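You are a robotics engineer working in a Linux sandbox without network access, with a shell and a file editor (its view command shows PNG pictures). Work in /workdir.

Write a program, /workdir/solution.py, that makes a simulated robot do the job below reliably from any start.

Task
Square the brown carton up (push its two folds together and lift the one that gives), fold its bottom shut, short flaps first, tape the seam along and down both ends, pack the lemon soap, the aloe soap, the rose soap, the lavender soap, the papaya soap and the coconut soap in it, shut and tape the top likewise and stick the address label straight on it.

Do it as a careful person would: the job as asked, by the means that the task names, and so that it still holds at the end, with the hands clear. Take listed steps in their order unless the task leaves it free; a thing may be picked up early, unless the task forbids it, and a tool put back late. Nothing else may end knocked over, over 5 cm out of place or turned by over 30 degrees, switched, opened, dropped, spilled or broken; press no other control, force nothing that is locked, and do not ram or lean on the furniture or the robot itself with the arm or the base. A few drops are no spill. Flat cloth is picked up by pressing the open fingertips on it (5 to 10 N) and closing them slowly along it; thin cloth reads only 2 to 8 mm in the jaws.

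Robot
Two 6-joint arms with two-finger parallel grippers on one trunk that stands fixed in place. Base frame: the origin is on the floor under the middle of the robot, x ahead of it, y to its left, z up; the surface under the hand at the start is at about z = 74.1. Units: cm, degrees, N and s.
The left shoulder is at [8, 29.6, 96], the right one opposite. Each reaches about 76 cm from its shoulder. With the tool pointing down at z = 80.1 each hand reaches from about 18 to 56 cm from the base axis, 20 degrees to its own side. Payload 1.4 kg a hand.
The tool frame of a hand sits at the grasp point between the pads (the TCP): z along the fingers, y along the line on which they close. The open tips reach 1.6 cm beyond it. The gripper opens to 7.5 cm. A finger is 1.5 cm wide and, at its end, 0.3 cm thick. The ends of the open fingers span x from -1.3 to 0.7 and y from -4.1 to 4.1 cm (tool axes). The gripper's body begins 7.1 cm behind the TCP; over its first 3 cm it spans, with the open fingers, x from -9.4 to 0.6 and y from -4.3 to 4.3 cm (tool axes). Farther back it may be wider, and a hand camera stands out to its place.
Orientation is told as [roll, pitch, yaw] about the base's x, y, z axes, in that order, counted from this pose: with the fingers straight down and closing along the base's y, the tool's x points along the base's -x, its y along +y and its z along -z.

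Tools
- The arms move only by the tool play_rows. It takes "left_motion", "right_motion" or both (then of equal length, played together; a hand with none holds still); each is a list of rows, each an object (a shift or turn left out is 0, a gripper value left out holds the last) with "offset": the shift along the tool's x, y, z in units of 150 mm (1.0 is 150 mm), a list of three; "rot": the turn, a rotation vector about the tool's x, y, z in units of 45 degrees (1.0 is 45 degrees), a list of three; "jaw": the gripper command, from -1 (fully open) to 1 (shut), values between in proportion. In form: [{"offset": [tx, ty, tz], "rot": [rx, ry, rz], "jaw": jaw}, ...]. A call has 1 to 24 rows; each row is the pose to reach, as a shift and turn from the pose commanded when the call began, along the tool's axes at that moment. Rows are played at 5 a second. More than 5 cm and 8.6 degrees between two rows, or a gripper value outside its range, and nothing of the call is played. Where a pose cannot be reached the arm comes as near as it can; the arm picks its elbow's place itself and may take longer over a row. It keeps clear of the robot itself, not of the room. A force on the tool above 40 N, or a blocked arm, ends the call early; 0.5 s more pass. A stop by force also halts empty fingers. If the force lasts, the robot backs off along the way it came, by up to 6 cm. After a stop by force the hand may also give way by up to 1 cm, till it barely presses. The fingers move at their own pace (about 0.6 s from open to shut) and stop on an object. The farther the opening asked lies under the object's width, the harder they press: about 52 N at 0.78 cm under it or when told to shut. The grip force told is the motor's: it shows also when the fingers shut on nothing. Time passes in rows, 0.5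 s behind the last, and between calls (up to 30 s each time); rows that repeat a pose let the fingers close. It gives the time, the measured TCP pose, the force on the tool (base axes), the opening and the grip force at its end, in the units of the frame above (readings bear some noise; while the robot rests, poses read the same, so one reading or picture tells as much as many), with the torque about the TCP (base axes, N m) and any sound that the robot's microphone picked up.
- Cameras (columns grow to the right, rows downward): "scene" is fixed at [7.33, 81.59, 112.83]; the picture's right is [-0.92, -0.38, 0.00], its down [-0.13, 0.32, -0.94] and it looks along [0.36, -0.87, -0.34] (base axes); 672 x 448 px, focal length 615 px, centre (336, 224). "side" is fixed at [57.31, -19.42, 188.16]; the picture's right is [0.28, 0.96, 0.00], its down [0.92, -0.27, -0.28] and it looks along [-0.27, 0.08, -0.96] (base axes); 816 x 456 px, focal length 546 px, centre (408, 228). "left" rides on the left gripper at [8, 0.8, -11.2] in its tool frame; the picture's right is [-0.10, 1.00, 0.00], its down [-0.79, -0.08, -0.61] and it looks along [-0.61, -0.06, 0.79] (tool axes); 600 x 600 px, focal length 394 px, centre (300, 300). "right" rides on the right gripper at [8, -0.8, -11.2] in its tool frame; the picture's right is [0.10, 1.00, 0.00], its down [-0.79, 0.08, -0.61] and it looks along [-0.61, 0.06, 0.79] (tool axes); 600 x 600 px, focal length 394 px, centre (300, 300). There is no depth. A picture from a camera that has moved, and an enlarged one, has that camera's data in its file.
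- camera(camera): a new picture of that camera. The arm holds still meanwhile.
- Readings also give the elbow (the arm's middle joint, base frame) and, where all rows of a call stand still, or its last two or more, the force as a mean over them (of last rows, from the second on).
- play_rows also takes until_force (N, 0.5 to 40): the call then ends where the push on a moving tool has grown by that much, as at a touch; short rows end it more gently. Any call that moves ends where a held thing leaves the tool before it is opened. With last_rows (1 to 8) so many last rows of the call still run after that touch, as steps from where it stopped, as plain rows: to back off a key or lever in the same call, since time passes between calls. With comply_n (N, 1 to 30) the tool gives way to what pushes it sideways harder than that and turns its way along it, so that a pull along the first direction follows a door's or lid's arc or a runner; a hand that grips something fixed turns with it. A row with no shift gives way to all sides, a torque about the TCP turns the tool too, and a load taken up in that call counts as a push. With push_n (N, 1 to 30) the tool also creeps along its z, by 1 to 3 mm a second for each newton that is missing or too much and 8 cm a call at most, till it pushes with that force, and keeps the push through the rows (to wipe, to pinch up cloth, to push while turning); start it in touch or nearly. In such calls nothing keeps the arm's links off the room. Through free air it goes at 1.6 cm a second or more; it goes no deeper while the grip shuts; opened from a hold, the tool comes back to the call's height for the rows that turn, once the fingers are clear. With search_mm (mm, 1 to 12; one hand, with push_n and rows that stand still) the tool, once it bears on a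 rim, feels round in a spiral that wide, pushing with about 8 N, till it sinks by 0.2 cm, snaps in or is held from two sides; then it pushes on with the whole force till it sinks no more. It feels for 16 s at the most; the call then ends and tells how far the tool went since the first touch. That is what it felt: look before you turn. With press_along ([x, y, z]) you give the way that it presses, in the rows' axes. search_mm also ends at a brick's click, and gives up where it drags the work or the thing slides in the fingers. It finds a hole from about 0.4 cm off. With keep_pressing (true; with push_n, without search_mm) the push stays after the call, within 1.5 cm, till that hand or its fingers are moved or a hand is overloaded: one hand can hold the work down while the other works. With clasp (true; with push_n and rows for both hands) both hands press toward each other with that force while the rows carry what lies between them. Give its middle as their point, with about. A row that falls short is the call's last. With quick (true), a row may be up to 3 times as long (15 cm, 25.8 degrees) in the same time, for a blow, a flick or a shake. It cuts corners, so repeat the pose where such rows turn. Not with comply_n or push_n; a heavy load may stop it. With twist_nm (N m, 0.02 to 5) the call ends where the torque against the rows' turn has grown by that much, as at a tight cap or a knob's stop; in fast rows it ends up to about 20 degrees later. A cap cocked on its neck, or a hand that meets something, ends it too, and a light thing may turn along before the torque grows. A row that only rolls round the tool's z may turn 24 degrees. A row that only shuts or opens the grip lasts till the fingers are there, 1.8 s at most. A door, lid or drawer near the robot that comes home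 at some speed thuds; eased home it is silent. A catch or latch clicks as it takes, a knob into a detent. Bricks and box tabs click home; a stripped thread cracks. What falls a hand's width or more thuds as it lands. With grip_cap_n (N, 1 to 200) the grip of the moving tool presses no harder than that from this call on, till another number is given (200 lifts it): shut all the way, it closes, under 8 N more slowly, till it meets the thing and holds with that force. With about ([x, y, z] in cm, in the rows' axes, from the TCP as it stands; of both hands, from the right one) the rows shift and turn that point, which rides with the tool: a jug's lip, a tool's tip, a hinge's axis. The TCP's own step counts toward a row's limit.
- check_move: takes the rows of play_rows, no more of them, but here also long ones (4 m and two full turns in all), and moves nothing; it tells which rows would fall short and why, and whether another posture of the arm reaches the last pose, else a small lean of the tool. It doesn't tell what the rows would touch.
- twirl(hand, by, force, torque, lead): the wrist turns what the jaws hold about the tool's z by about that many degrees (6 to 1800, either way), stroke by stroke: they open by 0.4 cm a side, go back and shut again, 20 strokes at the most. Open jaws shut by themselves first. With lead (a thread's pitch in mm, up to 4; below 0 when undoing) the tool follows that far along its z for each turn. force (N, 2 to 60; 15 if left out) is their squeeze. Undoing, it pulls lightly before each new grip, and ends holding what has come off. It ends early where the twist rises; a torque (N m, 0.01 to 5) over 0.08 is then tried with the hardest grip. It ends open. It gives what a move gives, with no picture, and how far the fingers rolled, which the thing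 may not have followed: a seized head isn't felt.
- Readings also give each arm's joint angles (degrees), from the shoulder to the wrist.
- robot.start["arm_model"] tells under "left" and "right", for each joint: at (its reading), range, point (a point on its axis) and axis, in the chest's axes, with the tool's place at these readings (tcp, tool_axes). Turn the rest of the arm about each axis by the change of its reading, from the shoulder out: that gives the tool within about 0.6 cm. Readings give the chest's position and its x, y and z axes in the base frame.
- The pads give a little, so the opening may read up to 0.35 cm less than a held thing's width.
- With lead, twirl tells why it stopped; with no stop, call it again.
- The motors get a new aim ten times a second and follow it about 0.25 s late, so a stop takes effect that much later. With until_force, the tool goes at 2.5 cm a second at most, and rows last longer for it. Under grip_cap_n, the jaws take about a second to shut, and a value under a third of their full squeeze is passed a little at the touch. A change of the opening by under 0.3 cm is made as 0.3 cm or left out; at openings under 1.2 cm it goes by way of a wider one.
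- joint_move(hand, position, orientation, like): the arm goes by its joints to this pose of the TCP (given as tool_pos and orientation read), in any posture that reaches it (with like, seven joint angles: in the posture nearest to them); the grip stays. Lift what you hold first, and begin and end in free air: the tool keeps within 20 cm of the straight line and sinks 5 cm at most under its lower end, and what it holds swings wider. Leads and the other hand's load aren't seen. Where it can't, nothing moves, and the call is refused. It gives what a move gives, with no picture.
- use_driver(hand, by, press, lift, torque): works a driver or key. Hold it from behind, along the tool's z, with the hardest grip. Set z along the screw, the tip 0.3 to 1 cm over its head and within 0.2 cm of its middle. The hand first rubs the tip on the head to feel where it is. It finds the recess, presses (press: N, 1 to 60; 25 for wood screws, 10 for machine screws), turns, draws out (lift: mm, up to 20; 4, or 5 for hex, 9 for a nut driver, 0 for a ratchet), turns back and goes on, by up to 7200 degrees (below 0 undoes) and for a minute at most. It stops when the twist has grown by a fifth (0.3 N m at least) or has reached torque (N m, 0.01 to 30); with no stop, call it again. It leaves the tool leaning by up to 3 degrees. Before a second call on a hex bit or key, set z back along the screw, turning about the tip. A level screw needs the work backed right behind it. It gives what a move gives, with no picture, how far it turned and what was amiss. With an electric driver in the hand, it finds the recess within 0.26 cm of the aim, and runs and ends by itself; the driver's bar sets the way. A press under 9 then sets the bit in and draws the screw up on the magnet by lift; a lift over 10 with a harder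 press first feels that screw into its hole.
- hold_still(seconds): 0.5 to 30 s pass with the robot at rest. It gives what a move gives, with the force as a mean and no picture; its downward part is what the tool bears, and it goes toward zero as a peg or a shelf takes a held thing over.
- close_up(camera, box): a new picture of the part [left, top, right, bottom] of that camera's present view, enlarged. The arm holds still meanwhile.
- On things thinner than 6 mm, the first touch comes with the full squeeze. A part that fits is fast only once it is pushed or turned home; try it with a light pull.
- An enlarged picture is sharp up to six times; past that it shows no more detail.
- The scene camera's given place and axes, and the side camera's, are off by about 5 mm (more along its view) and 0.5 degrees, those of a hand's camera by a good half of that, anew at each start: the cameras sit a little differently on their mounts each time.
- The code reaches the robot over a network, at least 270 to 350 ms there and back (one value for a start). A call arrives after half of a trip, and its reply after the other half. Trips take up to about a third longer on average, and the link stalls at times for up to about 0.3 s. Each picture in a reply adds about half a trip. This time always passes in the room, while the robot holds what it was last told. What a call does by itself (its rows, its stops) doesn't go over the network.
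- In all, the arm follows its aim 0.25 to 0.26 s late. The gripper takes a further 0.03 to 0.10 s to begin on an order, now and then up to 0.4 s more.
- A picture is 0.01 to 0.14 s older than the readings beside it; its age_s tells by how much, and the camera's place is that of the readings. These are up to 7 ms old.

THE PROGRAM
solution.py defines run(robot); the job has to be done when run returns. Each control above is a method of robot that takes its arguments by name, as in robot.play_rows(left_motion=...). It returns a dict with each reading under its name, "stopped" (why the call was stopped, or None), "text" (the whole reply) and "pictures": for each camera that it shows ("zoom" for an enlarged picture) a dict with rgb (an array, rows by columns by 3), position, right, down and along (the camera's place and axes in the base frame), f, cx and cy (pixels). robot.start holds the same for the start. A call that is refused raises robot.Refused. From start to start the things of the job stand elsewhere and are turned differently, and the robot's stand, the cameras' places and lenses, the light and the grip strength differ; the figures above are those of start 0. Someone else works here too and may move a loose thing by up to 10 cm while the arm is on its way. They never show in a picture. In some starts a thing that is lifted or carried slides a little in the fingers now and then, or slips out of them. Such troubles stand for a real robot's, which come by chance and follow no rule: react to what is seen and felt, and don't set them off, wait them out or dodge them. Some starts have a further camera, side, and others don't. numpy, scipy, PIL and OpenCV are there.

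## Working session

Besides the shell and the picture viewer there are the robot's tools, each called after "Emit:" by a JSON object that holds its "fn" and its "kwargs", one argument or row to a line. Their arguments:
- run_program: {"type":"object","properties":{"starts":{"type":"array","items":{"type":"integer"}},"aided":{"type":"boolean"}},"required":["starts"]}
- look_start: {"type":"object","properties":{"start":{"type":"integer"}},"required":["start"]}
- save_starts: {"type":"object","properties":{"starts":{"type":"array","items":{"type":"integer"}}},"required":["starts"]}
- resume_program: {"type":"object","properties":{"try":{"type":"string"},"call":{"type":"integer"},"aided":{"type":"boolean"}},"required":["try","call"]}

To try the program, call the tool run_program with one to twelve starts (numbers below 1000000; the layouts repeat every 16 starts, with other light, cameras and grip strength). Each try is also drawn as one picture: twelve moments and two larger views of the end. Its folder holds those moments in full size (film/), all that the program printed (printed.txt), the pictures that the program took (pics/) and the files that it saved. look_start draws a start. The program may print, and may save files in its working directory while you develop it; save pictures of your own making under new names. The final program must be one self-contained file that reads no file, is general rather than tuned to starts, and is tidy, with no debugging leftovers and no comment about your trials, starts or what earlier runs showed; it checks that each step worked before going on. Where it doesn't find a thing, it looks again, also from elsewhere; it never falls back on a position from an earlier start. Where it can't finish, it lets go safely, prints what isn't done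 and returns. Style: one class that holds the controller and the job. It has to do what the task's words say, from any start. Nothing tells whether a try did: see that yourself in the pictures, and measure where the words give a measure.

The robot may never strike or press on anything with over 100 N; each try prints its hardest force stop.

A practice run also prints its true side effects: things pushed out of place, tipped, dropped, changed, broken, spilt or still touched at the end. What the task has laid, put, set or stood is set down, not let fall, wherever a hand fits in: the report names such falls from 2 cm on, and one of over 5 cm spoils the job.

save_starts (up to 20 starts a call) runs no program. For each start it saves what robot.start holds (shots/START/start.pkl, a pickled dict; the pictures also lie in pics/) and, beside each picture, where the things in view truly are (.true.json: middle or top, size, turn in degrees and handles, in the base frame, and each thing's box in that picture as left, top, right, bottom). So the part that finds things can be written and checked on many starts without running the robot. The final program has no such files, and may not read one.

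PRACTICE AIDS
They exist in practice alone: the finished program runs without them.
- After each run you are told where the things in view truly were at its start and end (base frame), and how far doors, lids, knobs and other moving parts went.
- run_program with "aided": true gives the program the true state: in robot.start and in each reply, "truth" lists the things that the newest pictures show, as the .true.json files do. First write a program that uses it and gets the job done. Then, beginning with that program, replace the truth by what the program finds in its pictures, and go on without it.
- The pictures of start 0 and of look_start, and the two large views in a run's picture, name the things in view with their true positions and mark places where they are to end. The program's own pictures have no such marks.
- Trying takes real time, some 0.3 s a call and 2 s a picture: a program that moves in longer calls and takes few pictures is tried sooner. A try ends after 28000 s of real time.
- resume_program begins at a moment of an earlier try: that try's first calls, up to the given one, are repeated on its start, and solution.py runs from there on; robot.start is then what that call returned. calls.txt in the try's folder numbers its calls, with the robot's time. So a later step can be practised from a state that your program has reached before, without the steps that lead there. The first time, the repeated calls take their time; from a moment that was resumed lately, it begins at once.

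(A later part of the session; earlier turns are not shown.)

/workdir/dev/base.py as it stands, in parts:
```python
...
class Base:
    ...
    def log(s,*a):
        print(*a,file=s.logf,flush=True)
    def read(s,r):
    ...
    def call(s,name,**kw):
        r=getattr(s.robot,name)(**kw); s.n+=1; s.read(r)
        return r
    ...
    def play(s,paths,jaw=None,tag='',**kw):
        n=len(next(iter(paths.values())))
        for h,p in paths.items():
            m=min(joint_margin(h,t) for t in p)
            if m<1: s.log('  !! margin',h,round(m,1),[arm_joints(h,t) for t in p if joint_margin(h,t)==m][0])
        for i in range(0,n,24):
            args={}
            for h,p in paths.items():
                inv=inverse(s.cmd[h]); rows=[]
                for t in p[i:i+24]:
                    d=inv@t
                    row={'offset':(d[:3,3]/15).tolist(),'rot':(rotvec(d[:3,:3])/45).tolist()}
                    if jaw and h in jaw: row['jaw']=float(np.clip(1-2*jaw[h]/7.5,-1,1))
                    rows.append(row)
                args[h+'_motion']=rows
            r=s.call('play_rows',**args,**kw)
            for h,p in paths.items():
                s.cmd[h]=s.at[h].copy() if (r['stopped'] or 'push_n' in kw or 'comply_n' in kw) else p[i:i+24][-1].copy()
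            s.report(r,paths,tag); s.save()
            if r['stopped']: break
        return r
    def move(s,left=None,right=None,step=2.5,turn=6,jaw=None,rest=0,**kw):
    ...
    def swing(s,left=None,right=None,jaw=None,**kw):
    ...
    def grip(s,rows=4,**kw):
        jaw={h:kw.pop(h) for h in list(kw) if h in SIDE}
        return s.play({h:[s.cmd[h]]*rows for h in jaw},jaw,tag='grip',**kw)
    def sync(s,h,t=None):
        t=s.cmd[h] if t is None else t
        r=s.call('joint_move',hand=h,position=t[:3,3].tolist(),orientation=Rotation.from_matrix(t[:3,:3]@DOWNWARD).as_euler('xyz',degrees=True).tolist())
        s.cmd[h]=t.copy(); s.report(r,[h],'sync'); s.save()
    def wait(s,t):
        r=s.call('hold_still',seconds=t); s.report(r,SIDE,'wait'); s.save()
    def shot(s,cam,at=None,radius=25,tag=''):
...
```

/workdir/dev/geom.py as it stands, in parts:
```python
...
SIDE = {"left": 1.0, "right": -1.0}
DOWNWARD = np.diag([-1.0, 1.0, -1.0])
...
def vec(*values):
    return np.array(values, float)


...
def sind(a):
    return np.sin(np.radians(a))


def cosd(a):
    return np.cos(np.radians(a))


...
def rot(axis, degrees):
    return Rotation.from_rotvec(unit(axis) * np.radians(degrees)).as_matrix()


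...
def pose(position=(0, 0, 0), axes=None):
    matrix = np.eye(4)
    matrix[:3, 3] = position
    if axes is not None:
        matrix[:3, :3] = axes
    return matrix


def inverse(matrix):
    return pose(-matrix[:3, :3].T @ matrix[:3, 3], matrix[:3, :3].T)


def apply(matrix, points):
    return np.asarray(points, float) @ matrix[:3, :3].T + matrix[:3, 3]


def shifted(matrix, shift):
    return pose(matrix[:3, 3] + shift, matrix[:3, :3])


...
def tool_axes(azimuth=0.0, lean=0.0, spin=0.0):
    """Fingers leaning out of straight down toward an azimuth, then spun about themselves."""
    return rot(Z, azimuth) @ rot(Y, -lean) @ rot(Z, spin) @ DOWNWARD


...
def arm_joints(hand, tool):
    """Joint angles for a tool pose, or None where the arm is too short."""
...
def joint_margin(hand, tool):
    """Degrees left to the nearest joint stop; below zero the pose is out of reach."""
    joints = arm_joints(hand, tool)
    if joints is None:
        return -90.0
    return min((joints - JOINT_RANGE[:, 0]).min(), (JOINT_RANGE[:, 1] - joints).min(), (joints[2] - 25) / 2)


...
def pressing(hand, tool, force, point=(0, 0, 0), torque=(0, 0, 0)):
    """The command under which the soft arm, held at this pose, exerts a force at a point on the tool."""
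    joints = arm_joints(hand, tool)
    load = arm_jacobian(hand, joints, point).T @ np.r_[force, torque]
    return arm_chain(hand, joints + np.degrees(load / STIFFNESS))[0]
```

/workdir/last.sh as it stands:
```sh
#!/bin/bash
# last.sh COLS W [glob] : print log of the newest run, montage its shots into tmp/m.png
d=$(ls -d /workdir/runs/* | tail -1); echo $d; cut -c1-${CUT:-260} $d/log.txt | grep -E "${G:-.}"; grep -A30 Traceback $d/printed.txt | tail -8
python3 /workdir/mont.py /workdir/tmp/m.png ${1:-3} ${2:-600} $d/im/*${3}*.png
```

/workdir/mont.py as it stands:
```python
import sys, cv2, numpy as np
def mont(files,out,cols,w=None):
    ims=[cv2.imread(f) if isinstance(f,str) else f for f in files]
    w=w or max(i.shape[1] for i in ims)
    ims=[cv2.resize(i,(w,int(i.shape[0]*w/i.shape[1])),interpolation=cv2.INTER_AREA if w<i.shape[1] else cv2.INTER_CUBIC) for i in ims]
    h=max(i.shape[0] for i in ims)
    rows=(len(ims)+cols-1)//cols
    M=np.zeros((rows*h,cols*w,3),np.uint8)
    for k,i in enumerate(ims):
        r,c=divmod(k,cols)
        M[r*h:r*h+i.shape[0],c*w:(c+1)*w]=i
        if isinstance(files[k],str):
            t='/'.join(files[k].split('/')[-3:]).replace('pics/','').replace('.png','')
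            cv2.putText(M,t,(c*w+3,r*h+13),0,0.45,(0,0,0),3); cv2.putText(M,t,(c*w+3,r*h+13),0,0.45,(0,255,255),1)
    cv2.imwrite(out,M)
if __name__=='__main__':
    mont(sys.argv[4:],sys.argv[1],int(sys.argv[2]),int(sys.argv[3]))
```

View /workdir/tmp/m.png

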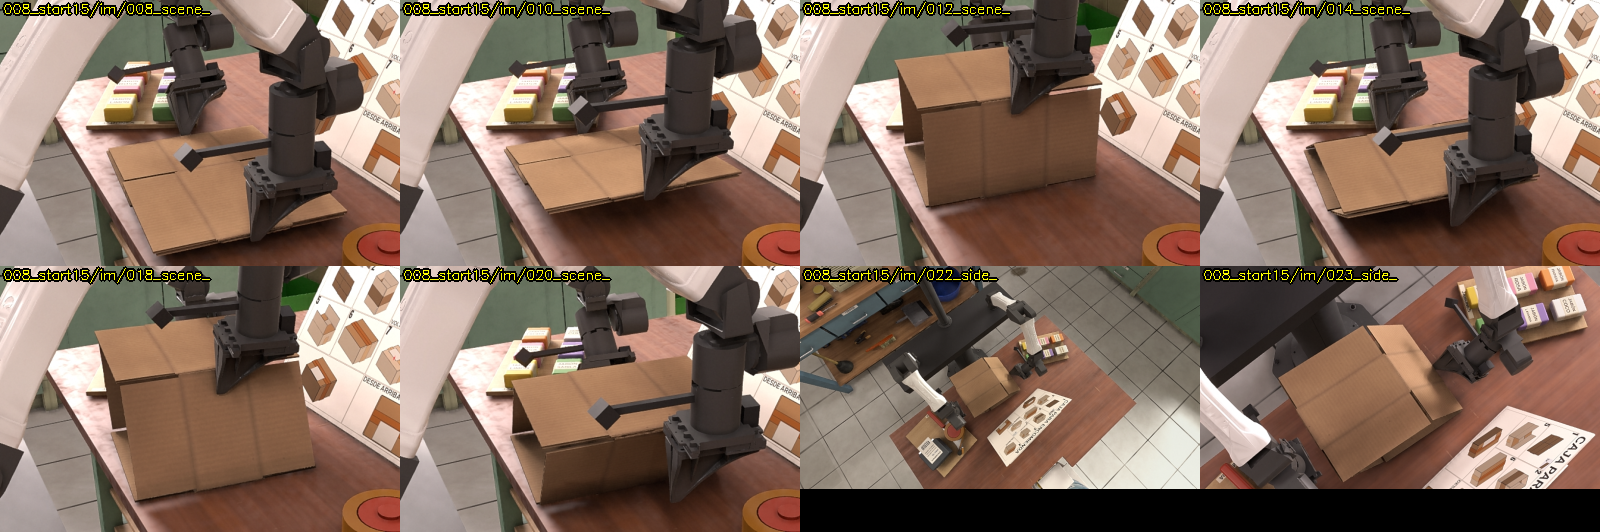

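```bash
cd /workdir
cd /workdir/dev; cat > exp.py <<'E'
from base import *
def run(robot):
    s=Base(robot,('008_start15',17))
    zt=s.mem['zt']
    F=pose((42.8,-0.4,zt),rot(Z,-8))
    TIP=vec(-0.3,0,1.6)
    def tip(h,p,roll,f=(0,0,0)):
        A=rot(X,roll)@DOWNWARD
        return pressing(h,F@pose(vec(*p)-A@TIP,A),F[:3,:3]@vec(*f),TIP)
    mid=apply(F,(0,2,8))
    def arc(a,b,f):
        n=int(abs(b-a)/4)+2
        return [tip('right',(0,-11-13*cosd(t)-.6*sind(t),0.4+13*sind(t)-.6*cosd(t)),30,(0,f*sind(t)*.7,f*cosd(t)-f/3)) for t in np.linspace(a,b,n)]
    s.move(right=arc(115,125,5),step=1)
    s.move(left=[tip('left',(0,17,4),-55),tip('left',(0,27,10),-55),tip('left',(0,32,18),-20)],step=2)
    s.shot('scene',mid,20)
    for a in (145,165):
        s.move(right=arc(125,a,5),step=1)
        s.shot('scene',mid,20)
        s.move(right=arc(a,125,4),step=1)
        s.move(right=arc(125,70,0),step=1)
        s.shot('scene',mid,20)
        c=s.truth['brown carton'];F=pose((c['centre'][0],c['centre'][1],zt),rot(Z,c['yaw']+90))
        if a==165: break
        s.move(left=[tip('left',(0,20,10),-45),tip('left',(0,11.5,0.3),-50)],step=2)
        s.move(right=arc(70,125,4),step=1)
        s.move(left=[tip('left',(0,17,4),-55),tip('left',(0,27,10),-55),tip('left',(0,32,18),-20)],step=2)
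    s.wait(20)
    s.shot('scene',mid,20)
E
```

```text
(no output)
```

Emit:
{"fn": "resume_program", "kwargs": {
  "try": "008_start15",
  "call": 17,
  "aided": true
}}

```text
start 15: the program ran to its end; ended at 98 s after 18 calls; force stops 0; side effects: soap carton left is still touched; picture: runs/009_start15/film.png
truly, at the start (base frame, cm): brown carton middle [44.2, 7.4, 75.4], turned -94.0 degrees; lemon soap middle [38.8, 31.3, 77.6], turned -26.0 degrees; brown carton inside top [39.7, 7.6, 83.5], turned -94.0 degrees; aloe soap middle [46.4, 27.6, 77.6], turned -26.0 degrees; rose soap middle [43.1, 40.0, 77.6], turned -26.0 degrees; lavender soap middle [50.7, 36.2, 77.6], turned -26.0 degrees; papaya soap middle [47.4, 48.6, 77.6], turned -26.0 degrees; coconut soap middle [55.0, 44.8, 77.6], turned -26.0 degrees; address label middle [50.4, -50.9, 83.8], turned -83.0 degrees; brown carton back bottom flap middle [34.1, -8.0, 76.3], turned to 0.0 degrees (shut 90.0, open 0.0); brown carton right bottom flap middle [34.3, -11.1, 75.6], turned to -0.0 degrees (shut 90.0, open 0.0); brown carton front bottom flap middle [35.0, 7.9, 75.4], turned to 0.0 degrees (shut 90.0, open 0.0); brown carton left bottom flap middle [35.6, 10.9, 76.0], turned to 0.0 degrees (shut 90.0, open 0.0); soap board middle [46.7, 37.6, 75.7], turned -26.0 degrees; brown carton back wall middle [43.2, -8.6, 76.3], turned to 178.0 degrees (shut 90.0, open 0.0); brown carton right wall middle [43.0, -11.6, 75.6], turned to 2.0 degrees (shut 90.0, open 0.0)
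truly, at the end (base frame, cm): brown carton middle [40.2, -8.3, 75.4], turned -116.0 degrees; lemon soap middle [38.8, 31.3, 77.6], turned -26.0 degrees; brown carton inside top [36.2, -6.4, 83.5], turned -116.0 degrees; aloe soap middle [46.5, 27.9, 77.6], turned -26.0 degrees; rose soap middle [43.1, 40.0, 77.6], turned -26.0 degrees; papaya soap middle [47.4, 48.6, 77.6], turned -26.0 degrees; coconut soap middle [55.0, 44.8, 77.6], turned -26.0 degrees; address label middle [50.4, -50.9, 83.8], turned -83.0 degrees; brown carton left wall middle [47.3, 6.1, 81.7], turned to 128.0 degrees (shut 90.0, open 0.0); brown carton left bottom flap middle [39.4, 10.0, 81.7], turned to 0.0 degrees (shut 90.0, open 0.0); brown carton left top flap middle [55.1, 2.3, 81.8], turned to 0.8 degrees (shut 90.0, open 0.0); brown carton back wall middle [44.5, 0.6, 88.3], turned to 52.0 degrees (shut 90.0, open 0.0); brown carton right wall middle [37.5, -13.9, 82.0], turned to 128.0 degrees (shut 90.0, open 0.0); brown carton right top flap middle [45.3, -17.7, 82.0], turned to -0.0 degrees (shut 90.0, open 0.0); brown carton back bottom flap middle [36.3, 4.6, 88.3], turned to 0.0 degrees (shut 90.0, open 0.0); brown carton back top flap middle [52.7, -3.5, 88.3], turned to 0.0 degrees (shut 90.0, open 0.0)
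truly, parts that move: brown carton back bottom flap turns from 90 (shut) to 0 (open) degrees: 0 at the start, 0 to 0 on the way, 0 at the end; brown carton right bottom flap turns from 90 (shut) to 0 (open) degrees: -0 at the start, -0 to -0 on the way, -0 at the end; brown carton front bottom flap turns from 90 (shut) to 0 (open) degrees: 0 at the start, 0 to 0 on the way, 0 at the end; brown carton left bottom flap turns from 90 (shut) to 0 (open) degrees: 0 at the start, 0 to 0 on the way, 0 at the end; brown carton back wall turns from 90 (shut) to 0 (open) degrees: 178 at the start, 45 to 178 on the way, 52 at the end; brown carton right wall turns from 90 (shut) to 0 (open) degrees: 2 at the start, 2 to 135 on the way, 128 at the end; brown carton left wall turns from 90 (shut) to 0 (open) degrees: 3.2 at the start, 3.1 to 135 on the way, 128 at the end; brown carton right top flap turns from 90 (shut) to 0 (open) degrees: -0 at the start, -0 to -0 on the way, -0 at the end
```

```bash
cd /workdir; ./last.sh 4 400
```

```text
/workdir/runs/009_start15
#18 t=42.8  | R [41.6 -6.2 87.4] e[ 0.1 -1.4  0.6] a1.8 F[-1.4 -3.6  1.6] w0.0
  !! margin left -6.7 [ -8.5  52.1  39.1  94.7  70.9 -17.5]
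#19 t=45.7  | L [46.4 26.2 85.6] e[-0.7 -5.7 -9.1] a34.9 F[-2.2 -0.9 -0.5] w0.0 left hand out of reach, approached as far as the arm can: row 10 (row 10: joint 4 at its end (1 is at the shoulder); short by 1.5 cm and 0.0 degrees)
#20 shot scene : C[42.0, -0.3, 75.4] yaw-99.0 tilt0 kw=58.6 lbf=0 ltf=0.9 lw=121.4 rbf=-0 rtf=-0 rw=121.4
#21 t=48.5  | R [42.  -2.3 85.4] e[0.4 0.  2.4] a2.8 F[-1.2 -2.8  5.1] w0.0
#22 shot scene : C[42.4, 0.8, 75.4] yaw-98.0 tilt0 ftf=0.7 lbf=0 ltf=0.8 lw=135 rbf=-0 rtf=-0 rw=135
#23 t=51.3  | R [41.7 -4.8 86.7] e[ 0.1  0.1 -0.4] a0.7 F[ 1.1  0.8 -0.6] w0.0
#24 t=55.1  | R [ 40.4 -16.9  88.8] e[ 0.2  0.1 -0.2] a0.6 F[1.4 0.4 0.6] w0.0
#25 shot scene : C[42.6, 1.4, 75.4] yaw-98.0 tilt0 lbf=0 ltf=0.8 lw=85.5 rbf=-0 rtf=-0 rw=85.5
  !! margin left -2.7 [ -8.   50.6  45.5  90.7  67.4 -17.4]
#26 t=59.2  | L [42.5  2.  80.9] e[ -1.5 -12.    4.4] a35.0 F[ 0.9  3.4 -1. ] w0.0
#27 t=63.5  | R [ 39.8 -10.3  87.8] e[-1.6 -7.2  0.8] a14.3 F[ -6.3 -18.8  15.3] w0.0
  !! margin left -9.9 [-14.9  69.3  41.8  97.9  41.  -36.3]
#28 t=65.0  | L [45.8  6.1 78.9] e[0. 0. 0.] a0.0 F[ 0.5  1.7 -0.8] w0.0 left hand out of reach, approached as far as the arm can: row 4 (row 4: joint 5 at its end (1 is at the shoulder); short by 1.3 cm and 1.0 degrees) the left wrist leant on something, up t
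#29 t=68.2  | R [38.6 -8.9 86.6] e[-2.7 -9.6  8.3] a11.7 F[ -2.  -15.1  36.5] w0.0
#30 shot scene : C[40.3, -8.4, 75.4] yaw-117.0 tilt0 kw=45 lbf=0 ltf=0.8 lw=135 rbf=-0 rtf=-0 rw=135
#31 t=72.0  | R [38.9 -9.3 87.6] e[-2.5 -6.2  0.5] a14.2 F[ 1.2 -0.2  1.1] w0.0
#32 t=76.1  | R [ 38.  -20.3  91.9] e[-2.  -5.1  2.9] a12.9 F[1.  0.5 0.3] w0.0
#33 shot scene : C[40.2, -8.3, 75.4] yaw-116.0 tilt0 kbf=0 kw=51 lbf=0 ltf=0.8 lw=129 rtf=-0 rw=129
#34 t=97.4 wait | L [45.7  6.  79.1] e[-0.1 -0.1  0.2] a0.6 F[ 0.7 -0.2  1.6] w0.0 | R [ 38.  -20.3  91.9] e[-2.  -5.1  2.9] a12.9 F[1.2 0.2 0.1] w0.0
#35 shot scene : C[40.2, -8.3, 75.4] yaw-116.0 tilt0 kbf=0 kw=52 lbf=0 ltf=0.8 lw=128 rtf=-0 rw=128
```

View /workdir/tmp/m.png

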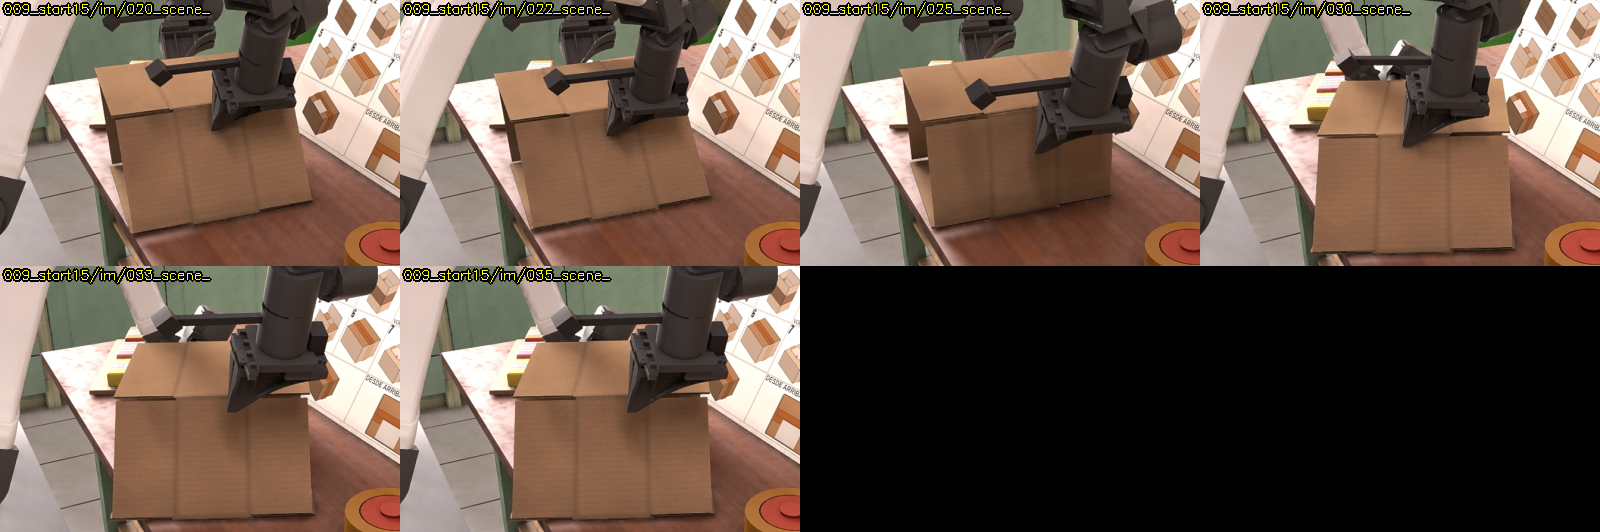

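```bash
cd /workdir/dev; python3 - <<'E'
s=open('base.py').read()
s=s.replace("""            r=s.call('play_rows',**args,**kw)
""","""            r=s.call('play_rows',**args,**kw)
            if 'out of reach' in r['text'] and not r['stopped']: r['stopped']='reach'
""")
s=s.replace("""            if m<1: s.log('  !! margin',h,round(m,1),[arm_joints(h,t) for t in p if joint_margin(h,t)==m][0])
""","""            if m<1: s.log('  !! margin',h,round(m,1),[arm_joints(h,t) for t in p if joint_margin(h,t)==m][0])
            if m<-0.5: raise RuntimeError('unreachable')
""")
open('base.py','w').write(s)
E
cat > exp.py <<'E'
from base import *
def run(robot):
    s=Base(robot,('009_start15',21))
    zt=s.mem['zt']
    F=pose((42.4,0.8,zt),rot(Z,-8))
    TIP=vec(-0.3,0,1.6)
    def tip(h,p,roll,f=(0,0,0)):
        A=rot(X,roll)@rot(Y,-20 if h=='left' else 0)@DOWNWARD
        return pressing(h,F@pose(vec(*p)-A@TIP,A),F[:3,:3]@vec(*f),TIP)
    mid=apply(F,(0,2,8))
    def arc(a,b,f):
        n=int(abs(b-a)/4)+2
        return [tip('right',(0,-11-13*cosd(t)-.6*sind(t),0.4+13*sind(t)-.6*cosd(t)),30,(0,f*sind(t)*.7,f*cosd(t)-f/3)) for t in np.linspace(a,b,n)]
    s.sync('left',tip('left',(0,27,12),-30))
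    s.wait(20)
    s.move(right=arc(135,125,4),step=1)
    s.move(right=arc(125,75,0),step=1.5)
    s.shot('scene',mid,20,'after20s')
    for f in (5,5,12,20):
        c=s.truth['brown carton'];F=pose((c['centre'][0],c['centre'][1],zt),rot(Z,c['yaw']+90))
        a=s.truth['brown carton right wall']['now']
        if a<112:
            s.move(left=[tip('left',(0,18,8),-45),tip('left',(0,11.5,0.3),-50)],step=2)
            s.move(right=arc(75,120,4),step=2)
            s.move(left=[tip('left',(0,17,4),-50),tip('left',(0,27,12),-30)],step=3)
        else: s.move(right=arc(75,a,0),step=2)
        s.move(right=arc(max(a,120),137,f),step=1)
        s.shot('scene',mid,20,f'press{f}')
        s.move(right=arc(135,125,4),step=1)
        s.move(right=arc(125,75,0),step=1.5)
        s.shot('scene',mid,20,'free')
E
```

```text
(no output)
```

Emit:
{"fn": "resume_program", "kwargs": {
  "try": "009_start15",
  "call": 21,
  "aided": true
}}

```text
start 15: the program ran to its end; ended at 151 s after 37 calls; force stops 0; side effects: none; picture: runs/010_start15/film.png
truly, at the start (base frame, cm): brown carton middle [44.2, 7.4, 75.4], turned -94.0 degrees; lemon soap middle [38.8, 31.3, 77.6], turned -26.0 degrees; brown carton inside top [39.7, 7.6, 83.5], turned -94.0 degrees; aloe soap middle [46.4, 27.6, 77.6], turned -26.0 degrees; rose soap middle [43.1, 40.0, 77.6], turned -26.0 degrees; lavender soap middle [50.7, 36.2, 77.6], turned -26.0 degrees; papaya soap middle [47.4, 48.6, 77.6], turned -26.0 degrees; coconut soap middle [55.0, 44.8, 77.6], turned -26.0 degrees; address label middle [50.4, -50.9, 83.8], turned -83.0 degrees; brown carton back bottom flap middle [34.1, -8.0, 76.3], turned to 0.0 degrees (shut 90.0, open 0.0); brown carton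 right bottom flap middle [34.3, -11.1, 75.6], turned to -0.0 degrees (shut 90.0, open 0.0); brown carton front bottom flap middle [35.0, 7.9, 75.4], turned to 0.0 degrees (shut 90.0, open 0.0); brown carton left bottom flap middle [35.6, 10.9, 76.0], turned to 0.0 degrees (shut 90.0, open 0.0); soap board middle [46.7, 37.6, 75.7], turned -26.0 degrees; brown carton back wall middle [43.2, -8.6, 76.3], turned to 178.0 degrees (shut 90.0, open 0.0); brown carton right wall middle [43.0, -11.6, 75.6], turned to 2.0 degrees (shut 90.0, open 0.0)
truly, at the end (base frame, cm): brown carton middle [44.6, 8.6, 75.4], turned -93.0 degrees; lemon soap middle [38.8, 31.3, 77.6], turned -26.0 degrees; aloe soap middle [46.3, 29.2, 77.6], turned -32.0 degrees; rose soap middle [43.1, 40.0, 77.6], turned -26.0 degrees; lavender soap middle [50.7, 36.2, 77.6], turned -26.0 degrees; papaya soap middle [47.4, 48.6, 77.6], turned -26.0 degrees; coconut soap middle [55.0, 44.8, 77.6], turned -26.0 degrees; address label middle [50.4, -50.9, 83.8], turned -83.0 degrees; brown carton right wall middle [44.0, -2.1, 83.6], turned to 93.2 degrees (shut 90.0, open 0.0); brown carton right bottom flap middle [35.3, -1.7, 83.5], turned to -0.0 degrees (shut 90.0, open 0.0); soap board middle [46.7, 37.6, 75.7], turned -26.0 degrees; brown carton left wall middle [45.3, 20.2, 83.5], turned to 93.2 degrees (shut 90.0, open 0.0); brown carton right top flap middle [52.8, -2.6, 83.5], turned to -0.0 degrees (shut 90.0, open 0.0); brown carton left bottom flap middle [36.5, 20.7, 83.5], turned to 0.0 degrees (shut 90.0, open 0.0); brown carton left top flap middle [54.0, 19.7, 83.5], turned to 0.8 degrees (shut 90.0, open 0.0); brown carton back wall middle [44.7, 9.5, 91.7], turned to 86.8 degrees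 (shut 90.0, open 0.0)
truly, parts that move: brown carton back bottom flap turns from 90 (shut) to 0 (open) degrees: 0 at the start, 0 to 0 on the way, 0 at the end; brown carton right bottom flap turns from 90 (shut) to 0 (open) degrees: -0 at the start, -0 to -0 on the way, -0 at the end; brown carton front bottom flap turns from 90 (shut) to 0 (open) degrees: 0 at the start, 0 to 0.8 on the way, 0.8 at the end; brown carton left bottom flap turns from 90 (shut) to 0 (open) degrees: 0 at the start, 0 to 0 on the way, 0 at the end; brown carton back wall turns from 90 (shut) to 0 (open) degrees: 178 at the start, 45 to 178 on the way, 86.8 at the end; brown carton right wall turns from 90 (shut) to 0 (open) degrees: 2 at the start, 2 to 135 on the way, 93.2 at the end; brown carton left wall turns from 90 (shut) to 0 (open) degrees: 115.1 at the start, 93.2 to 135 on the way, 93.2 at the end; brown carton right top flap turns from 90 (shut) to 0 (open) degrees: -0 at the start, -0 to -0 on the way, -0 at the end
```

```bash
cd /workdir; CUT=150 ./last.sh 5 300
```

```text
/workdir/runs/010_start15
#22 t=50.3 sync | L [45.5 28.4 88.1] e[ 0.1  0.1 -0.3] a0.7 F[1.5 1.5 0.2] w0.0
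#23 t=71.2 wait | L [45.5 28.4 88.1] e[ 0.1  0.1 -0.3] a0.7 F[ 1.4  0.6 -0. ] w0.0 | R [42.1 -2.2 85.4] e[0.4 0.  2.4] a2.9 F[-1.5 -2.   5.4] w0.0
#24 t=73.3  | R [41.4 -3.5 86.7] e[ 0.2  0.2 -0.3] a0.2 F[ 2.3  0.9 -0.5] w0.0
#25 t=76.9  | R [ 40.  -14.6  89. ] e[ 0.1  0.2 -0.4] a0.5 F[0.7 0.7 0.1] w0.0
#26 shot scene after20s: C[42.3, 1.6, 75.4] yaw-99.0 tilt0 kw=86.8 lbf=0 ltf=0.8 lw=93.2 rbf=-0 rtf=-0 rw=93.2
#27 t=80.5  | L [43.9 14.4 76.9] e[0.4 0.3 0.5] a1.1 F[-0.1  1.3  1.2] w0.0
#28 t=84.0  | R [40.6 -4.5 88.1] e[-0.3 -0.7  0.3] a0.6 F[-1.3 -1.6  0.4] w0.0
#29 t=86.4  | L [45.4 28.6 87.6] e[-0.4 -0.5 -0.8] a1.5 F[-0.4 -0.1 -0.2] w0.0
#30 t=88.5  | R [41.  -1.4 85.3] e[-0.1 -0.2  0.7] a0.9 F[-1.7 -1.5  0.5] w0.0
#31 shot scene press5: C[42.3, 2.0, 75.4] yaw-99.0 tilt0 fbf=0.8 ftf=0.7 lbf=0 lw=134.4 rbf=-0 rtf=-0 rw=134.4
#32 t=90.7  | R [41.2 -2.9 86.6] e[ 0.2  0.  -0.4] a0.8 F[1.2 0.3 0.1] w0.0
#33 t=94.3  | R [ 39.7 -13.8  89.1] e[ 0.2  0.2 -0.3] a0.5 F[ 0.8  0.3 -0.9] w0.0
#34 shot scene free: C[42.7, 2.7, 75.4] yaw-98.0 tilt0 kw=86.8 lbf=0 ltf=0.8 lw=93.2 rbf=-0 rtf=-0 rw=93.2
#35 t=97.8  | L [44.1 15.5 76.9] e[0.5 0.3 0.5] a1.4 F[0.2 2.7 2.3] w0.0
#36 t=101.5  | R [41.1 -3.4 88.2] e[-0.3 -0.7  0.4] a0.8 F[-1.4 -1.9  1. ] w0.0
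#37 t=104.0  | L [45.4 29.9 87.8] e[-0.4 -0.3 -0.6] a1.3 F[ 0.3 -1.2 -0.6] w0.0
#38 t=106.1  | R [41.4 -0.3 85.2] e[-0.1 -0.2  0.7] a1.0 F[-2.2 -1.2  0.5] w0.0
#39 shot scene press5: C[42.8, 3.1, 75.4] yaw-97.0 tilt0 fbf=0.8 lbf=0 lw=134.9 rbf=-0 rtf=-0 rw=134.9
#40 t=108.2  | R [41.5 -1.8 86.5] e[ 0.1  0.  -0.5] a0.9 F[1.8 1.3 0.1] w0.0
#41 t=111.9  | R [ 40.5 -12.8  89.1] e[ 0.3  0.1 -0.3] a0.7 F[ 1.2 -0.1 -0.9] w0.0
#42 shot scene free: C[43.0, 3.7, 75.4] yaw-97.0 tilt0 kw=86.8 lbf=0 ltf=0.8 lw=93.2 rbf=-0 rtf=-0 rw=93.2
#43 t=115.4  | L [44.1 16.6 76.9] e[0.4 0.3 0.5] a1.2 F[ 0.7 -0.3  0.4] w0.0
#44 t=119.2  | R [41.5 -2.5 88. ] e[-0.3 -0.8  0.4] a0.4 F[-2.5 -4.   1.6] w0.0
#45 t=121.7  | L [45.3 30.9 87.6] e[-0.2 -0.4 -0.8] a1.4 F[ 0.4 -0.2 -0.8] w0.0
#46 t=123.9  | R [41.4  0.7 84.2] e[0.4 0.1 2.3] a2.7 F[-1.6 -2.6  4.1] w0.0
#47 shot scene press12: C[43.4, 4.7, 75.4] yaw-96.0 tilt0 fbf=0.8 lbf=0 lw=135 rbf=-0 rtf=-0 rw=135
#48 t=126.7  | R [41.9 -0.8 86.4] e[ 0.1  0.  -0.6] a1.1 F[1.4 0.6 0.4] w0.0
#49 t=130.3  | R [ 40.9 -11.7  88.9] e[ 0.1  0.2 -0.4] a1.1 F[ 2.  -0.2  0.7] w0.0
#50 shot scene free: C[44.0, 6.2, 75.4] yaw-95.0 tilt0 kw=86.8 lbf=0 ltf=0.8 lw=93.2 rbf=-0 rtf=-0 rw=93.2
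#51 t=133.6  | L [45.4 19.7 78.1] e[1.2 0.9 1.7] a1.9 F[-1.9  3.5  8.3] w0.0
#52 t=137.2  | R [42.9 -0.1 88.1] e[-0.1 -0.9  0.5] a0.3 F[-1.6 -3.   1.1] w0.0
#53 t=139.7  | L [45.  33.5 87.7] e[-0.6 -0.4 -0.8] a1.4 F[ 0.  -0.2 -0.5] w0.0
#54 t=143.5  | R [42.1  3.1 84.1] e[1.4 0.5 5.6] a6.5 F[-2.  -7.6 15.1] w0.0
#55 shot scene press20: C[44.0, 7.0, 75.4] yaw-95.0 tilt0 fbf=0.8 lbf=0 lw=135 rbf=-0 rtf=-0 rw=135
#56 t=146.9  | R [42.9  1.7 86.2] e[-0.1  0.1 -0.6] a0.8 F[1.2 0.2 0. ] w0.0
#57 t=150.5  | R [42.3 -9.3 89. ] e[-0.   0.2 -0.4] a0.9 F[1.1 1.  0. ] w0.0
#58 shot scene free: C[44.6, 8.6, 75.4] yaw-93.0 tilt0 kw=86.8 lbf=0 ltf=0.8 lw=93.2 rbf=-0 rtf=-0 rw=93.2
```

```bash
cd /workdir
cd dev; cat > /tmp/a.py <<'E'
import sys; sys.path.insert(0,'/workdir/dev')
from geom import *
np.set_printoptions(precision=0,suppress=True,linewidth=200)
def clasp(h,p,psi,beta,spin=90,yaw=0):
    sg=SIDE[h]; A=rot(Z,yaw)@rot(Y,psi)@rot(X,-sg*(90-beta))@rot(Z,sg*spin)@DOWNWARD
    return pose(vec(*p)-A@vec(0.5,0,1.6),A)
for beta in (38,):
  for z in (81,86,92,96):
    for y in (-4,4,12,20):
        o=[]
        for x in (30,35,40,45,50):
            ok=[psi for psi in range(-150,90,5) if joint_margin('left',clasp('left',(x,y,z),psi,beta))>5]
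            o.append((min(ok),max(ok)) if ok else None)
        print(beta,'z',z,'y',y,o)
print('gun')
def gun(roller,lean,alpha,yaw,gx=3):
    # gun x down, y toward +x, z toward -y ; lean: handle toward the robot
    G=rot(Z,yaw)@rot(Y,-lean)@np.array([[0,1,0],[0,0,-1],[-1,0,0.]])
    Gp=pose(vec(*roller)-G@vec(23.3,-3.25,0),G)
    return Gp@pose((gx,0,0),tool_axes(0,alpha))
for alpha in (0,15,30):
  for yaw in (0,-20):
    for cx,cy in ((38,-8),(38,0),(44,-4)):
        o=[]
        for H in (93,85):
            for u,dz,lean in ((12.3,-5,0),(12.3,1,10),(0,1.3,30),(-12.3,1,55),(-12.3,-5,60)):
                T=gun((cx+u*cosd(yaw),cy+u*sind(yaw),H+dz),lean,alpha,yaw); o.append(joint_margin('right',T))
        print(alpha,yaw,cx,cy,np.array(o),arm_joints('right',gun((cx+12.3*cosd(yaw),cy+12.3*sind(yaw),88),0,alpha,yaw)))
E
python3 /tmp/a.py
```

```text
38 z 81 y -4 [None, (-55, -55), (-60, -50), (-70, -45), (-80, -40)]
38 z 81 y 4 [(-40, 70), (-50, 65), (-60, 55), (-65, 45), (-75, 35)]
38 z 81 y 12 [(-45, 65), (-55, 55), (-60, 45), (-70, 35), (-75, 25)]
38 z 81 y 20 [(-70, 55), (-70, 45), (-70, 35), (-75, 25), (-80, 15)]
38 z 86 y -4 [None, (-60, -55), (-70, -50), (-75, -45), (-85, -40)]
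38 z 86 y 4 [(-50, 65), (-60, 60), (-65, 50), (-75, 40), (-80, 30)]
38 z 86 y 12 [(-45, 60), (-60, 50), (-70, 40), (-75, 30), (-80, 20)]
38 z 86 y 20 [(-70, 45), (-75, 35), (-75, 30), (-80, 20), (-85, 10)]
38 z 92 y -4 [(-70, -60), (-75, -55), (-80, -50), (-85, -45), (-95, -40)]
38 z 92 y 4 [(-60, 60), (-70, 50), (-75, 45), (-85, 35), (-90, 25)]
38 z 92 y 12 [(-55, 45), (-75, 40), (-80, 30), (-85, 25), (-90, 15)]
38 z 92 y 20 [(-70, 30), (-80, 25), (-80, 20), (-85, 10), (-90, 5)]
38 z 96 y -4 [(-80, -60), (-85, -55), (-90, -50), (-95, -45), (-100, -40)]
38 z 96 y 4 [(-70, 55), (-80, 45), (-85, 40), (-90, 30), (-95, 20)]
38 z 96 y 12 [(-60, 35), (-80, 30), (-85, 25), (-90, 20), (-95, 10)]
38 z 96 y 20 [(-75, 20), (-85, 15), (-85, 10), (-90, 5), (-95, 0)]
gun
0 0 38 -8 [ -62.  -52.  -32.   -7.  -13.  -62.  -52.  -32.  -15. -162.] [   6.   39.   95.  -44.    6. -180.]
0 0 38 0 [-62. -52. -32.  -7.  -4. -62. -52. -32.  -7. -57.] [  16.   42.   89.  -41.   16. -180.]
0 0 44 -4 [-62. -52. -32.  -7.  -2. -62. -52. -32.  -7. -50.] [  10.   53.   69.  -32.   10. -180.]
0 -20 38 -8 [-62. -52. -32.  -7.  -5. -62. -52. -32.  -7. -58.] [   1.   27.  116.  -52.   21. -180.]
0 -20 38 0 [-62. -52. -32.  -7.  -2. -62. -52. -32.  -7. -25.] [  12.   28.  113.  -51.   32. -180.]
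0 -20 44 -4 [-62. -52. -32.  -7.  -2. -62. -52. -32.  -7. -31.] [   6.   38.   97.  -45.   26. -180.]
15 0 38 -8 [   7.    7.    2.   -1.  -13.    7.    7.    2.   -8. -101.] [  6.  43.  61.  56.  16. 111.]
15 0 38 0 [-18. -15. -13.  -5.  -3. -18. -15. -13.  -5. -46.] [ 15.  40.  69.  26.  21. 136.]
15 0 44 -4 [-90.  -3.  -4.   1.  -3.  -4.  -3.  -4.  -2. -44.] None
15 -20 38 -8 [-28. -23. -21. -11.  -6. -28. -23. -21. -11. -27.] [  1.  20. 103.   5.  25. 146.]
15 -20 38 0 [-39. -33. -26. -11.  -6. -39. -33. -26. -11.  -6.] [ 12.  21. 104.  -8.  35. 157.]
15 -20 44 -4 [-34. -28. -22.  -8.  -3. -34. -28. -22.  -8. -12.] [  6.  32.  85.   4.  29. 152.]
30 0 38 -8 [  6.  13.   9.  -7.  -6.  15.  15.   9.  -7. -51.] [  6.  50.  37.  82.  31. 103.]
30 0 38 0 [-1. -1. -6. -9. -6. -1. -1. -6. -9. -9.] [ 16.  48.  42.  65.  34. 119.]
30 0 44 -4 [-90. -90.   4.   0.   2. -90.   8.   4.   0. -15.] None
30 -20 38 -8 [-10. -10. -17. -25. -21. -10. -10. -17. -25. -21.] [  2.  22.  85.  40.  36. 128.]
30 -20 38 0 [-24. -22. -25. -23. -18. -24. -22. -25. -23. -18.] [ 13.  22.  87.  28.  43. 142.]
30 -20 44 -4 [-17. -15. -18. -15. -11. -17. -15. -18. -15. -11.] [  6.  36.  65.  42.  39. 135.]
```

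```bash
cd /workdir/dev; cat > exp.py <<'E'
from base import *
TIP=vec(-0.3,0,1.6); ROLLER=vec(23.3,-3.25,0)
def run(robot):
    s=Base(robot,('010_start15',26))
    zt=s.mem['zt']
    F=pose((42.3,1.6,zt),rot(Z,-9))
    def tip(h,p,A,f=(0,0,0)):
        return pressing(h,F@pose(vec(*p)-A@TIP,A),F[:3,:3]@vec(*f),TIP)
    A=tool_axes(-40,25)
    s.move(right=shifted(s.cmd['right'],(0,-8,3)))
    s.swing(right=pose((40,-38,95),tool_axes(0,10)),left=tip('left',(0,20,22),A),jaw={'right':5})
    s.shot('right')
    g=s.truth['red tape gun']; G=pose(g['handles'][0],rot(Z,g['yaw'])); s.mem['G']=G
    H=pose((1.5,0,-0.6),tool_axes(0,15)); s.mem['H']=H
    s.move(right=[shifted(G@H,6*Z),shifted(G@H,-0.4*Z)],left=[tip('left',(0,0,21),A),tip('left',(0,0,16.7),A)],step=1.5)
    s.move(left=tip('left',(0,0,16.7),A,(0,0,-10)))
    s.grip(right=0)
    s.shot('scene',apply(G,(8,0,3)),12)
    s.move(right=shifted(G@H,10*Z),step=1,rest=3)
    s.shot('scene',apply(G,(8,0,10)),12)
    def gun(p,phi,f=0):
        A=F[:3,:3]@rot(Z,90-phi); T=pose(apply(F,p)-A@ROLLER,A)@H
        return pressing('right',T,f*F[:3,1],apply(inverse(H),ROLLER))
    mid=apply(F,(0,-13,9))
    s.move(right=gun((-4,-17,10),10),rest=2)
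    s.shot('side',mid,12)
    s.move(right=gun((-4,-12.6,10),10,3),step=.7,rest=2)
    s.shot('side',mid,12)
    s.move(right=gun((4,-12.6,10),10,3),step=.7,rest=2)
    s.shot('side',mid,12);s.shot('scene',mid,12)
    s.move(right=gun((4,-12.6,10),35,3),step=.7,rest=2)
    s.shot('side',mid,12)
    s.move(right=gun((4,-12.6,10),55,3),step=.7,rest=2)
    s.shot('side',mid,12)
    s.move(right=gun((6,-17,10),55,0),step=.7,rest=2)
    s.shot('side',mid,12);s.shot('scene',mid,12)
E
```

```text
(no output)
```

Emit:
{"fn": "resume_program", "kwargs": {
  "try": "010_start15",
  "call": 26,
  "aided": true
}}

```text
start 15: the program ran to its end; ended at 120 s after 24 calls; force stops 0; side effects: pc gun is still touched; soap carton back is still touched; picture: runs/011_start15/film.png
truly, at the start (base frame, cm): brown carton middle [44.2, 7.4, 75.4], turned -94.0 degrees; lemon soap middle [38.8, 31.3, 77.6], turned -26.0 degrees; brown carton inside top [39.7, 7.6, 83.5], turned -94.0 degrees; aloe soap middle [46.4, 27.6, 77.6], turned -26.0 degrees; rose soap middle [43.1, 40.0, 77.6], turned -26.0 degrees; lavender soap middle [50.7, 36.2, 77.6], turned -26.0 degrees; papaya soap middle [47.4, 48.6, 77.6], turned -26.0 degrees; coconut soap middle [55.0, 44.8, 77.6], turned -26.0 degrees; address label middle [50.4, -50.9, 83.8], turned -83.0 degrees; brown carton back bottom flap middle [34.1, -8.0, 76.3], turned to 0.0 degrees (shut 90.0, open 0.0); brown carton right bottom flap middle [34.3, -11.1, 75.6], turned to -0.0 degrees (shut 90.0, open 0.0); brown carton front bottom flap middle [35.0, 7.9, 75.4], turned to 0.0 degrees (shut 90.0, open 0.0); brown carton left bottom flap middle [35.6, 10.9, 76.0], turned to 0.0 degrees (shut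 90.0, open 0.0); soap board middle [46.7, 37.6, 75.7], turned -26.0 degrees; brown carton back wall middle [43.2, -8.6, 76.3], turned to 178.0 degrees (shut 90.0, open 0.0); brown carton right wall middle [43.0, -11.6, 75.6], turned to 2.0 degrees (shut 90.0, open 0.0)
truly, at the end (base frame, cm): brown carton middle [42.3, 1.5, 75.4], turned -99.0 degrees; lemon soap middle [38.8, 31.3, 77.6], turned -26.0 degrees; aloe soap middle [46.6, 27.6, 77.6], turned -26.0 degrees; rose soap middle [43.1, 40.0, 77.6], turned -26.0 degrees; lavender soap middle [50.7, 36.2, 77.6], turned -26.0 degrees; papaya soap middle [47.4, 48.6, 77.6], turned -26.0 degrees; coconut soap middle [55.0, 44.8, 77.6], turned -26.0 degrees; address label middle [50.4, -50.9, 83.8], turned -83.0 degrees; brown carton back wall middle [42.6, 3.7, 91.6], turned to 82.2 degrees (shut 90.0, open 0.0); brown carton back bottom flap middle [33.6, 5.1, 91.6], turned to 0.0 degrees (shut 90.0, open 0.0); brown carton back top flap middle [51.6, 2.3, 91.6], turned to 0.0 degrees (shut 90.0, open 0.0); red tape gun middle [29.9, -18.7, 84.4], turned 23.0 degrees; brown carton left wall middle [44.2, 13.7, 83.5], turned to 97.8 degrees (shut 90.0, open 0.0); brown carton right wall middle [40.7, -8.4, 83.5], turned to 97.8 degrees (shut 90.0, open 0.0); brown carton left bottom flap middle [35.5, 15.0, 83.5], turned to 0.0 degrees (shut 90.0, open 0.0); brown carton left top flap middle [52.8, 12.3, 83.5], turned to 0.8 degrees (shut 90.0, open 0.0)
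truly, parts that move: brown carton back bottom flap turns from 90 (shut) to 0 (open) degrees: 0 at the start, 0 to 0 on the way, 0 at the end; brown carton right bottom flap turns from 90 (shut) to 0 (open) degrees: -0 at the start, -0 to 6.4 on the way, 6.4 at the end; brown carton front bottom flap turns from 90 (shut) to 0 (open) degrees: 0 at the start, 0 to 0.8 on the way, 0.8 at the end; brown carton left bottom flap turns from 90 (shut) to 0 (open) degrees: 0 at the start, 0 to 0 on the way, 0 at the end; brown carton back wall turns from 90 (shut) to 0 (open) degrees: 178 at the start, 45 to 178 on the way, 82.2 at the end; brown carton right wall turns from 90 (shut) to 0 (open) degrees: 2 at the start, 2 to 135 on the way, 97.8 at the end; brown carton left wall turns from 90 (shut) to 0 (open) degrees: 115.1 at the start, 93.2 to 135 on the way, 97.8 at the end; brown carton right top flap turns from 90 (shut) to 0 (open) degrees: -0 at the start, -0 to -0 on the way, -0 at the end
```

```bash
cd /workdir; CUT=200 ./last.sh 3 520
```

```text
/workdir/runs/011_start15
#27 t=79.2  | R [ 39.5 -22.7  91.6] e[-0.4  0.  -0.8] a1.5 F[-1.5  0.2 -1. ] w0.0
#28 t=81.5  | L [44.7 22.2 97.7] e[-0.1  0.1 -0.8] a1.4 F[ 0.   0.2 -0.7] w0.0 | R [ 39.8 -37.7  94.3] e[-0.2  0.3 -0.7] a1.2 F[2.  0.5 0.4] w5.03
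#29 shot right : C[42.3, 1.6, 75.4] yaw-99.0 tilt0 G[47.0, -37.3, 79.2] yaw7.0 tilt0 kbf=0 ktf=0 kw=86.8 lbf=0 ltf=0.8 lw=93.2
#30 t=86.7  | L [41.7  2.3 94. ] e[ 0.  -0.1  0.7] a0.8 F[-0.2  1.1  0.1] w0.0 | R [ 39.8 -40.2  78.8] e[ 0.4 -0.2  0.5] a0.9 F[0.8 0.2 0.3] w5.03
#31 t=87.9  | L [41.7  2.5 93.7] e[ 2.4 -1.8  4.2] a9.6 F[ 0.9 -0.4 13.4] w0.0
#32 t=89.7 grip | R [ 39.7 -40.1  78.5] e[ 0.3 -0.1  0.3] a0.7 F[0.1 0.5 3.1] w2.18
#33 shot scene : C[42.3, 1.6, 75.4] yaw-99.0 tilt0 G[47.1, -37.5, 79.3] yaw5.0 tilt2 kbf=0 ktf=0 kw=85.9 lbf=0 lw=94.1 rw=94.1
#34 t=93.8  | R [ 37.5 -39.7  86.8] e[-1.9  0.3 -1.8] a5.0 F[ 0.1  0.1 -4.9] w2.18
#35 shot scene : C[42.3, 1.6, 75.4] yaw-99.0 tilt0 G[44.8, -37.1, 86.8] yaw5.0 tilt6 kbf=0 ktf=0 kw=85.8 lbf=0 lw=94.2 rw=94.2
#36 t=97.6  | R [ 25.1 -34.9  84.3] e[-0.4 -0.8 -0.2] a3.0 F[ 0.6 -0.7 -4.3] w2.18
#37 shot side : C[42.3, 1.6, 75.4] yaw-99.0 tilt0 G[26.3, -27.3, 84.8] yaw67.0 tilt2 kbf=0 ktf=0 kw=85.7 lbf=0 ltf=0.8 lw=94.3 rw=94.3
#38 shot side : C[42.3, 1.6, 75.4] yaw-99.0 tilt0 G[26.3, -27.3, 84.8] yaw67.0 tilt2 kbf=0 ktf=0 kw=85.7 lbf=0 ltf=0.8 lw=94.3 rw=94.3
#39 t=101.5  | R [ 26.  -29.8  84.2] e[-0.7 -1.1 -0.5] a3.5 F[ 0.6 -0.6 -4.1] w2.18
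#40 shot side : C[42.3, 1.6, 75.4] yaw-99.0 tilt0 G[26.7, -22.3, 85.0] yaw70.0 tilt2 kbf=0 ktf=0 kw=85.7 lbf=0 ltf=0.8 lw=94.4 rw=94.4
#41 t=105.7  | R [ 33.6 -30.7  84.1] e[-0.9 -0.9 -0.6] a3.5 F[-1.2  0.5 -4.3] w2.18
#42 shot side : C[42.3, 1.6, 75.4] yaw-99.0 tilt0 G[34.4, -23.1, 84.9] yaw70.0 tilt2 kbf=0 ktf=0 kw=85.6 lbf=0 ltf=0.8 lw=94.4 rw=94.4
#43 shot scene : C[42.3, 1.6, 75.4] yaw-99.0 tilt0 G[34.4, -23.1, 84.9] yaw70.0 tilt2 kbf=0 ktf=0 kw=85.6 lbf=0 ltf=0.8 lw=94.4 rw=94.4
#44 t=110.6  | R [ 26.3 -24.5  84.1] e[-1.2 -0.9 -0.7] a4.2 F[ 1.3 -0.1 -3.8] w2.18
#45 shot side : C[42.3, 1.6, 75.4] yaw-99.0 tilt0 G[29.9, -18.1, 84.7] yaw47.0 tilt4 kbf=0 ktf=0 kw=85.5 lbf=0 ltf=0.8 lw=94.5 rw=94.5
#46 t=114.7  | R [ 23.6 -19.6  84.3] e[-0.4 -3.1 -0.7] a8.4 F[ 3.7 -5.8 -3.5] w2.18
#47 shot side : C[42.3, 1.6, 75.4] yaw-99.0 tilt0 G[29.0, -15.0, 84.3] yaw30.0 tilt4 kbf=0 ktf=0 kw=82.2 lbf=0 lw=97.8 rbf=6.4 rw=97.8
#48 t=118.5  | R [ 23.9 -23.1  84.2] e[-0.6 -0.3 -0.4] a2.2 F[ 1.5  0.8 -4.2] w2.18
#49 shot side : C[42.3, 1.6, 75.4] yaw-99.0 tilt0 G[29.9, -18.7, 84.4] yaw23.0 tilt3 kbf=0 ktf=0 kw=82.2 lbf=0 ltf=0.8 lw=97.8 rw=97.8
#50 shot scene : C[42.3, 1.6, 75.4] yaw-99.0 tilt0 G[29.9, -18.7, 84.4] yaw23.0 tilt3 kbf=0 ktf=0 kw=82.2 lbf=0 ltf=0.8 lw=97.8 rw=97.8
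```

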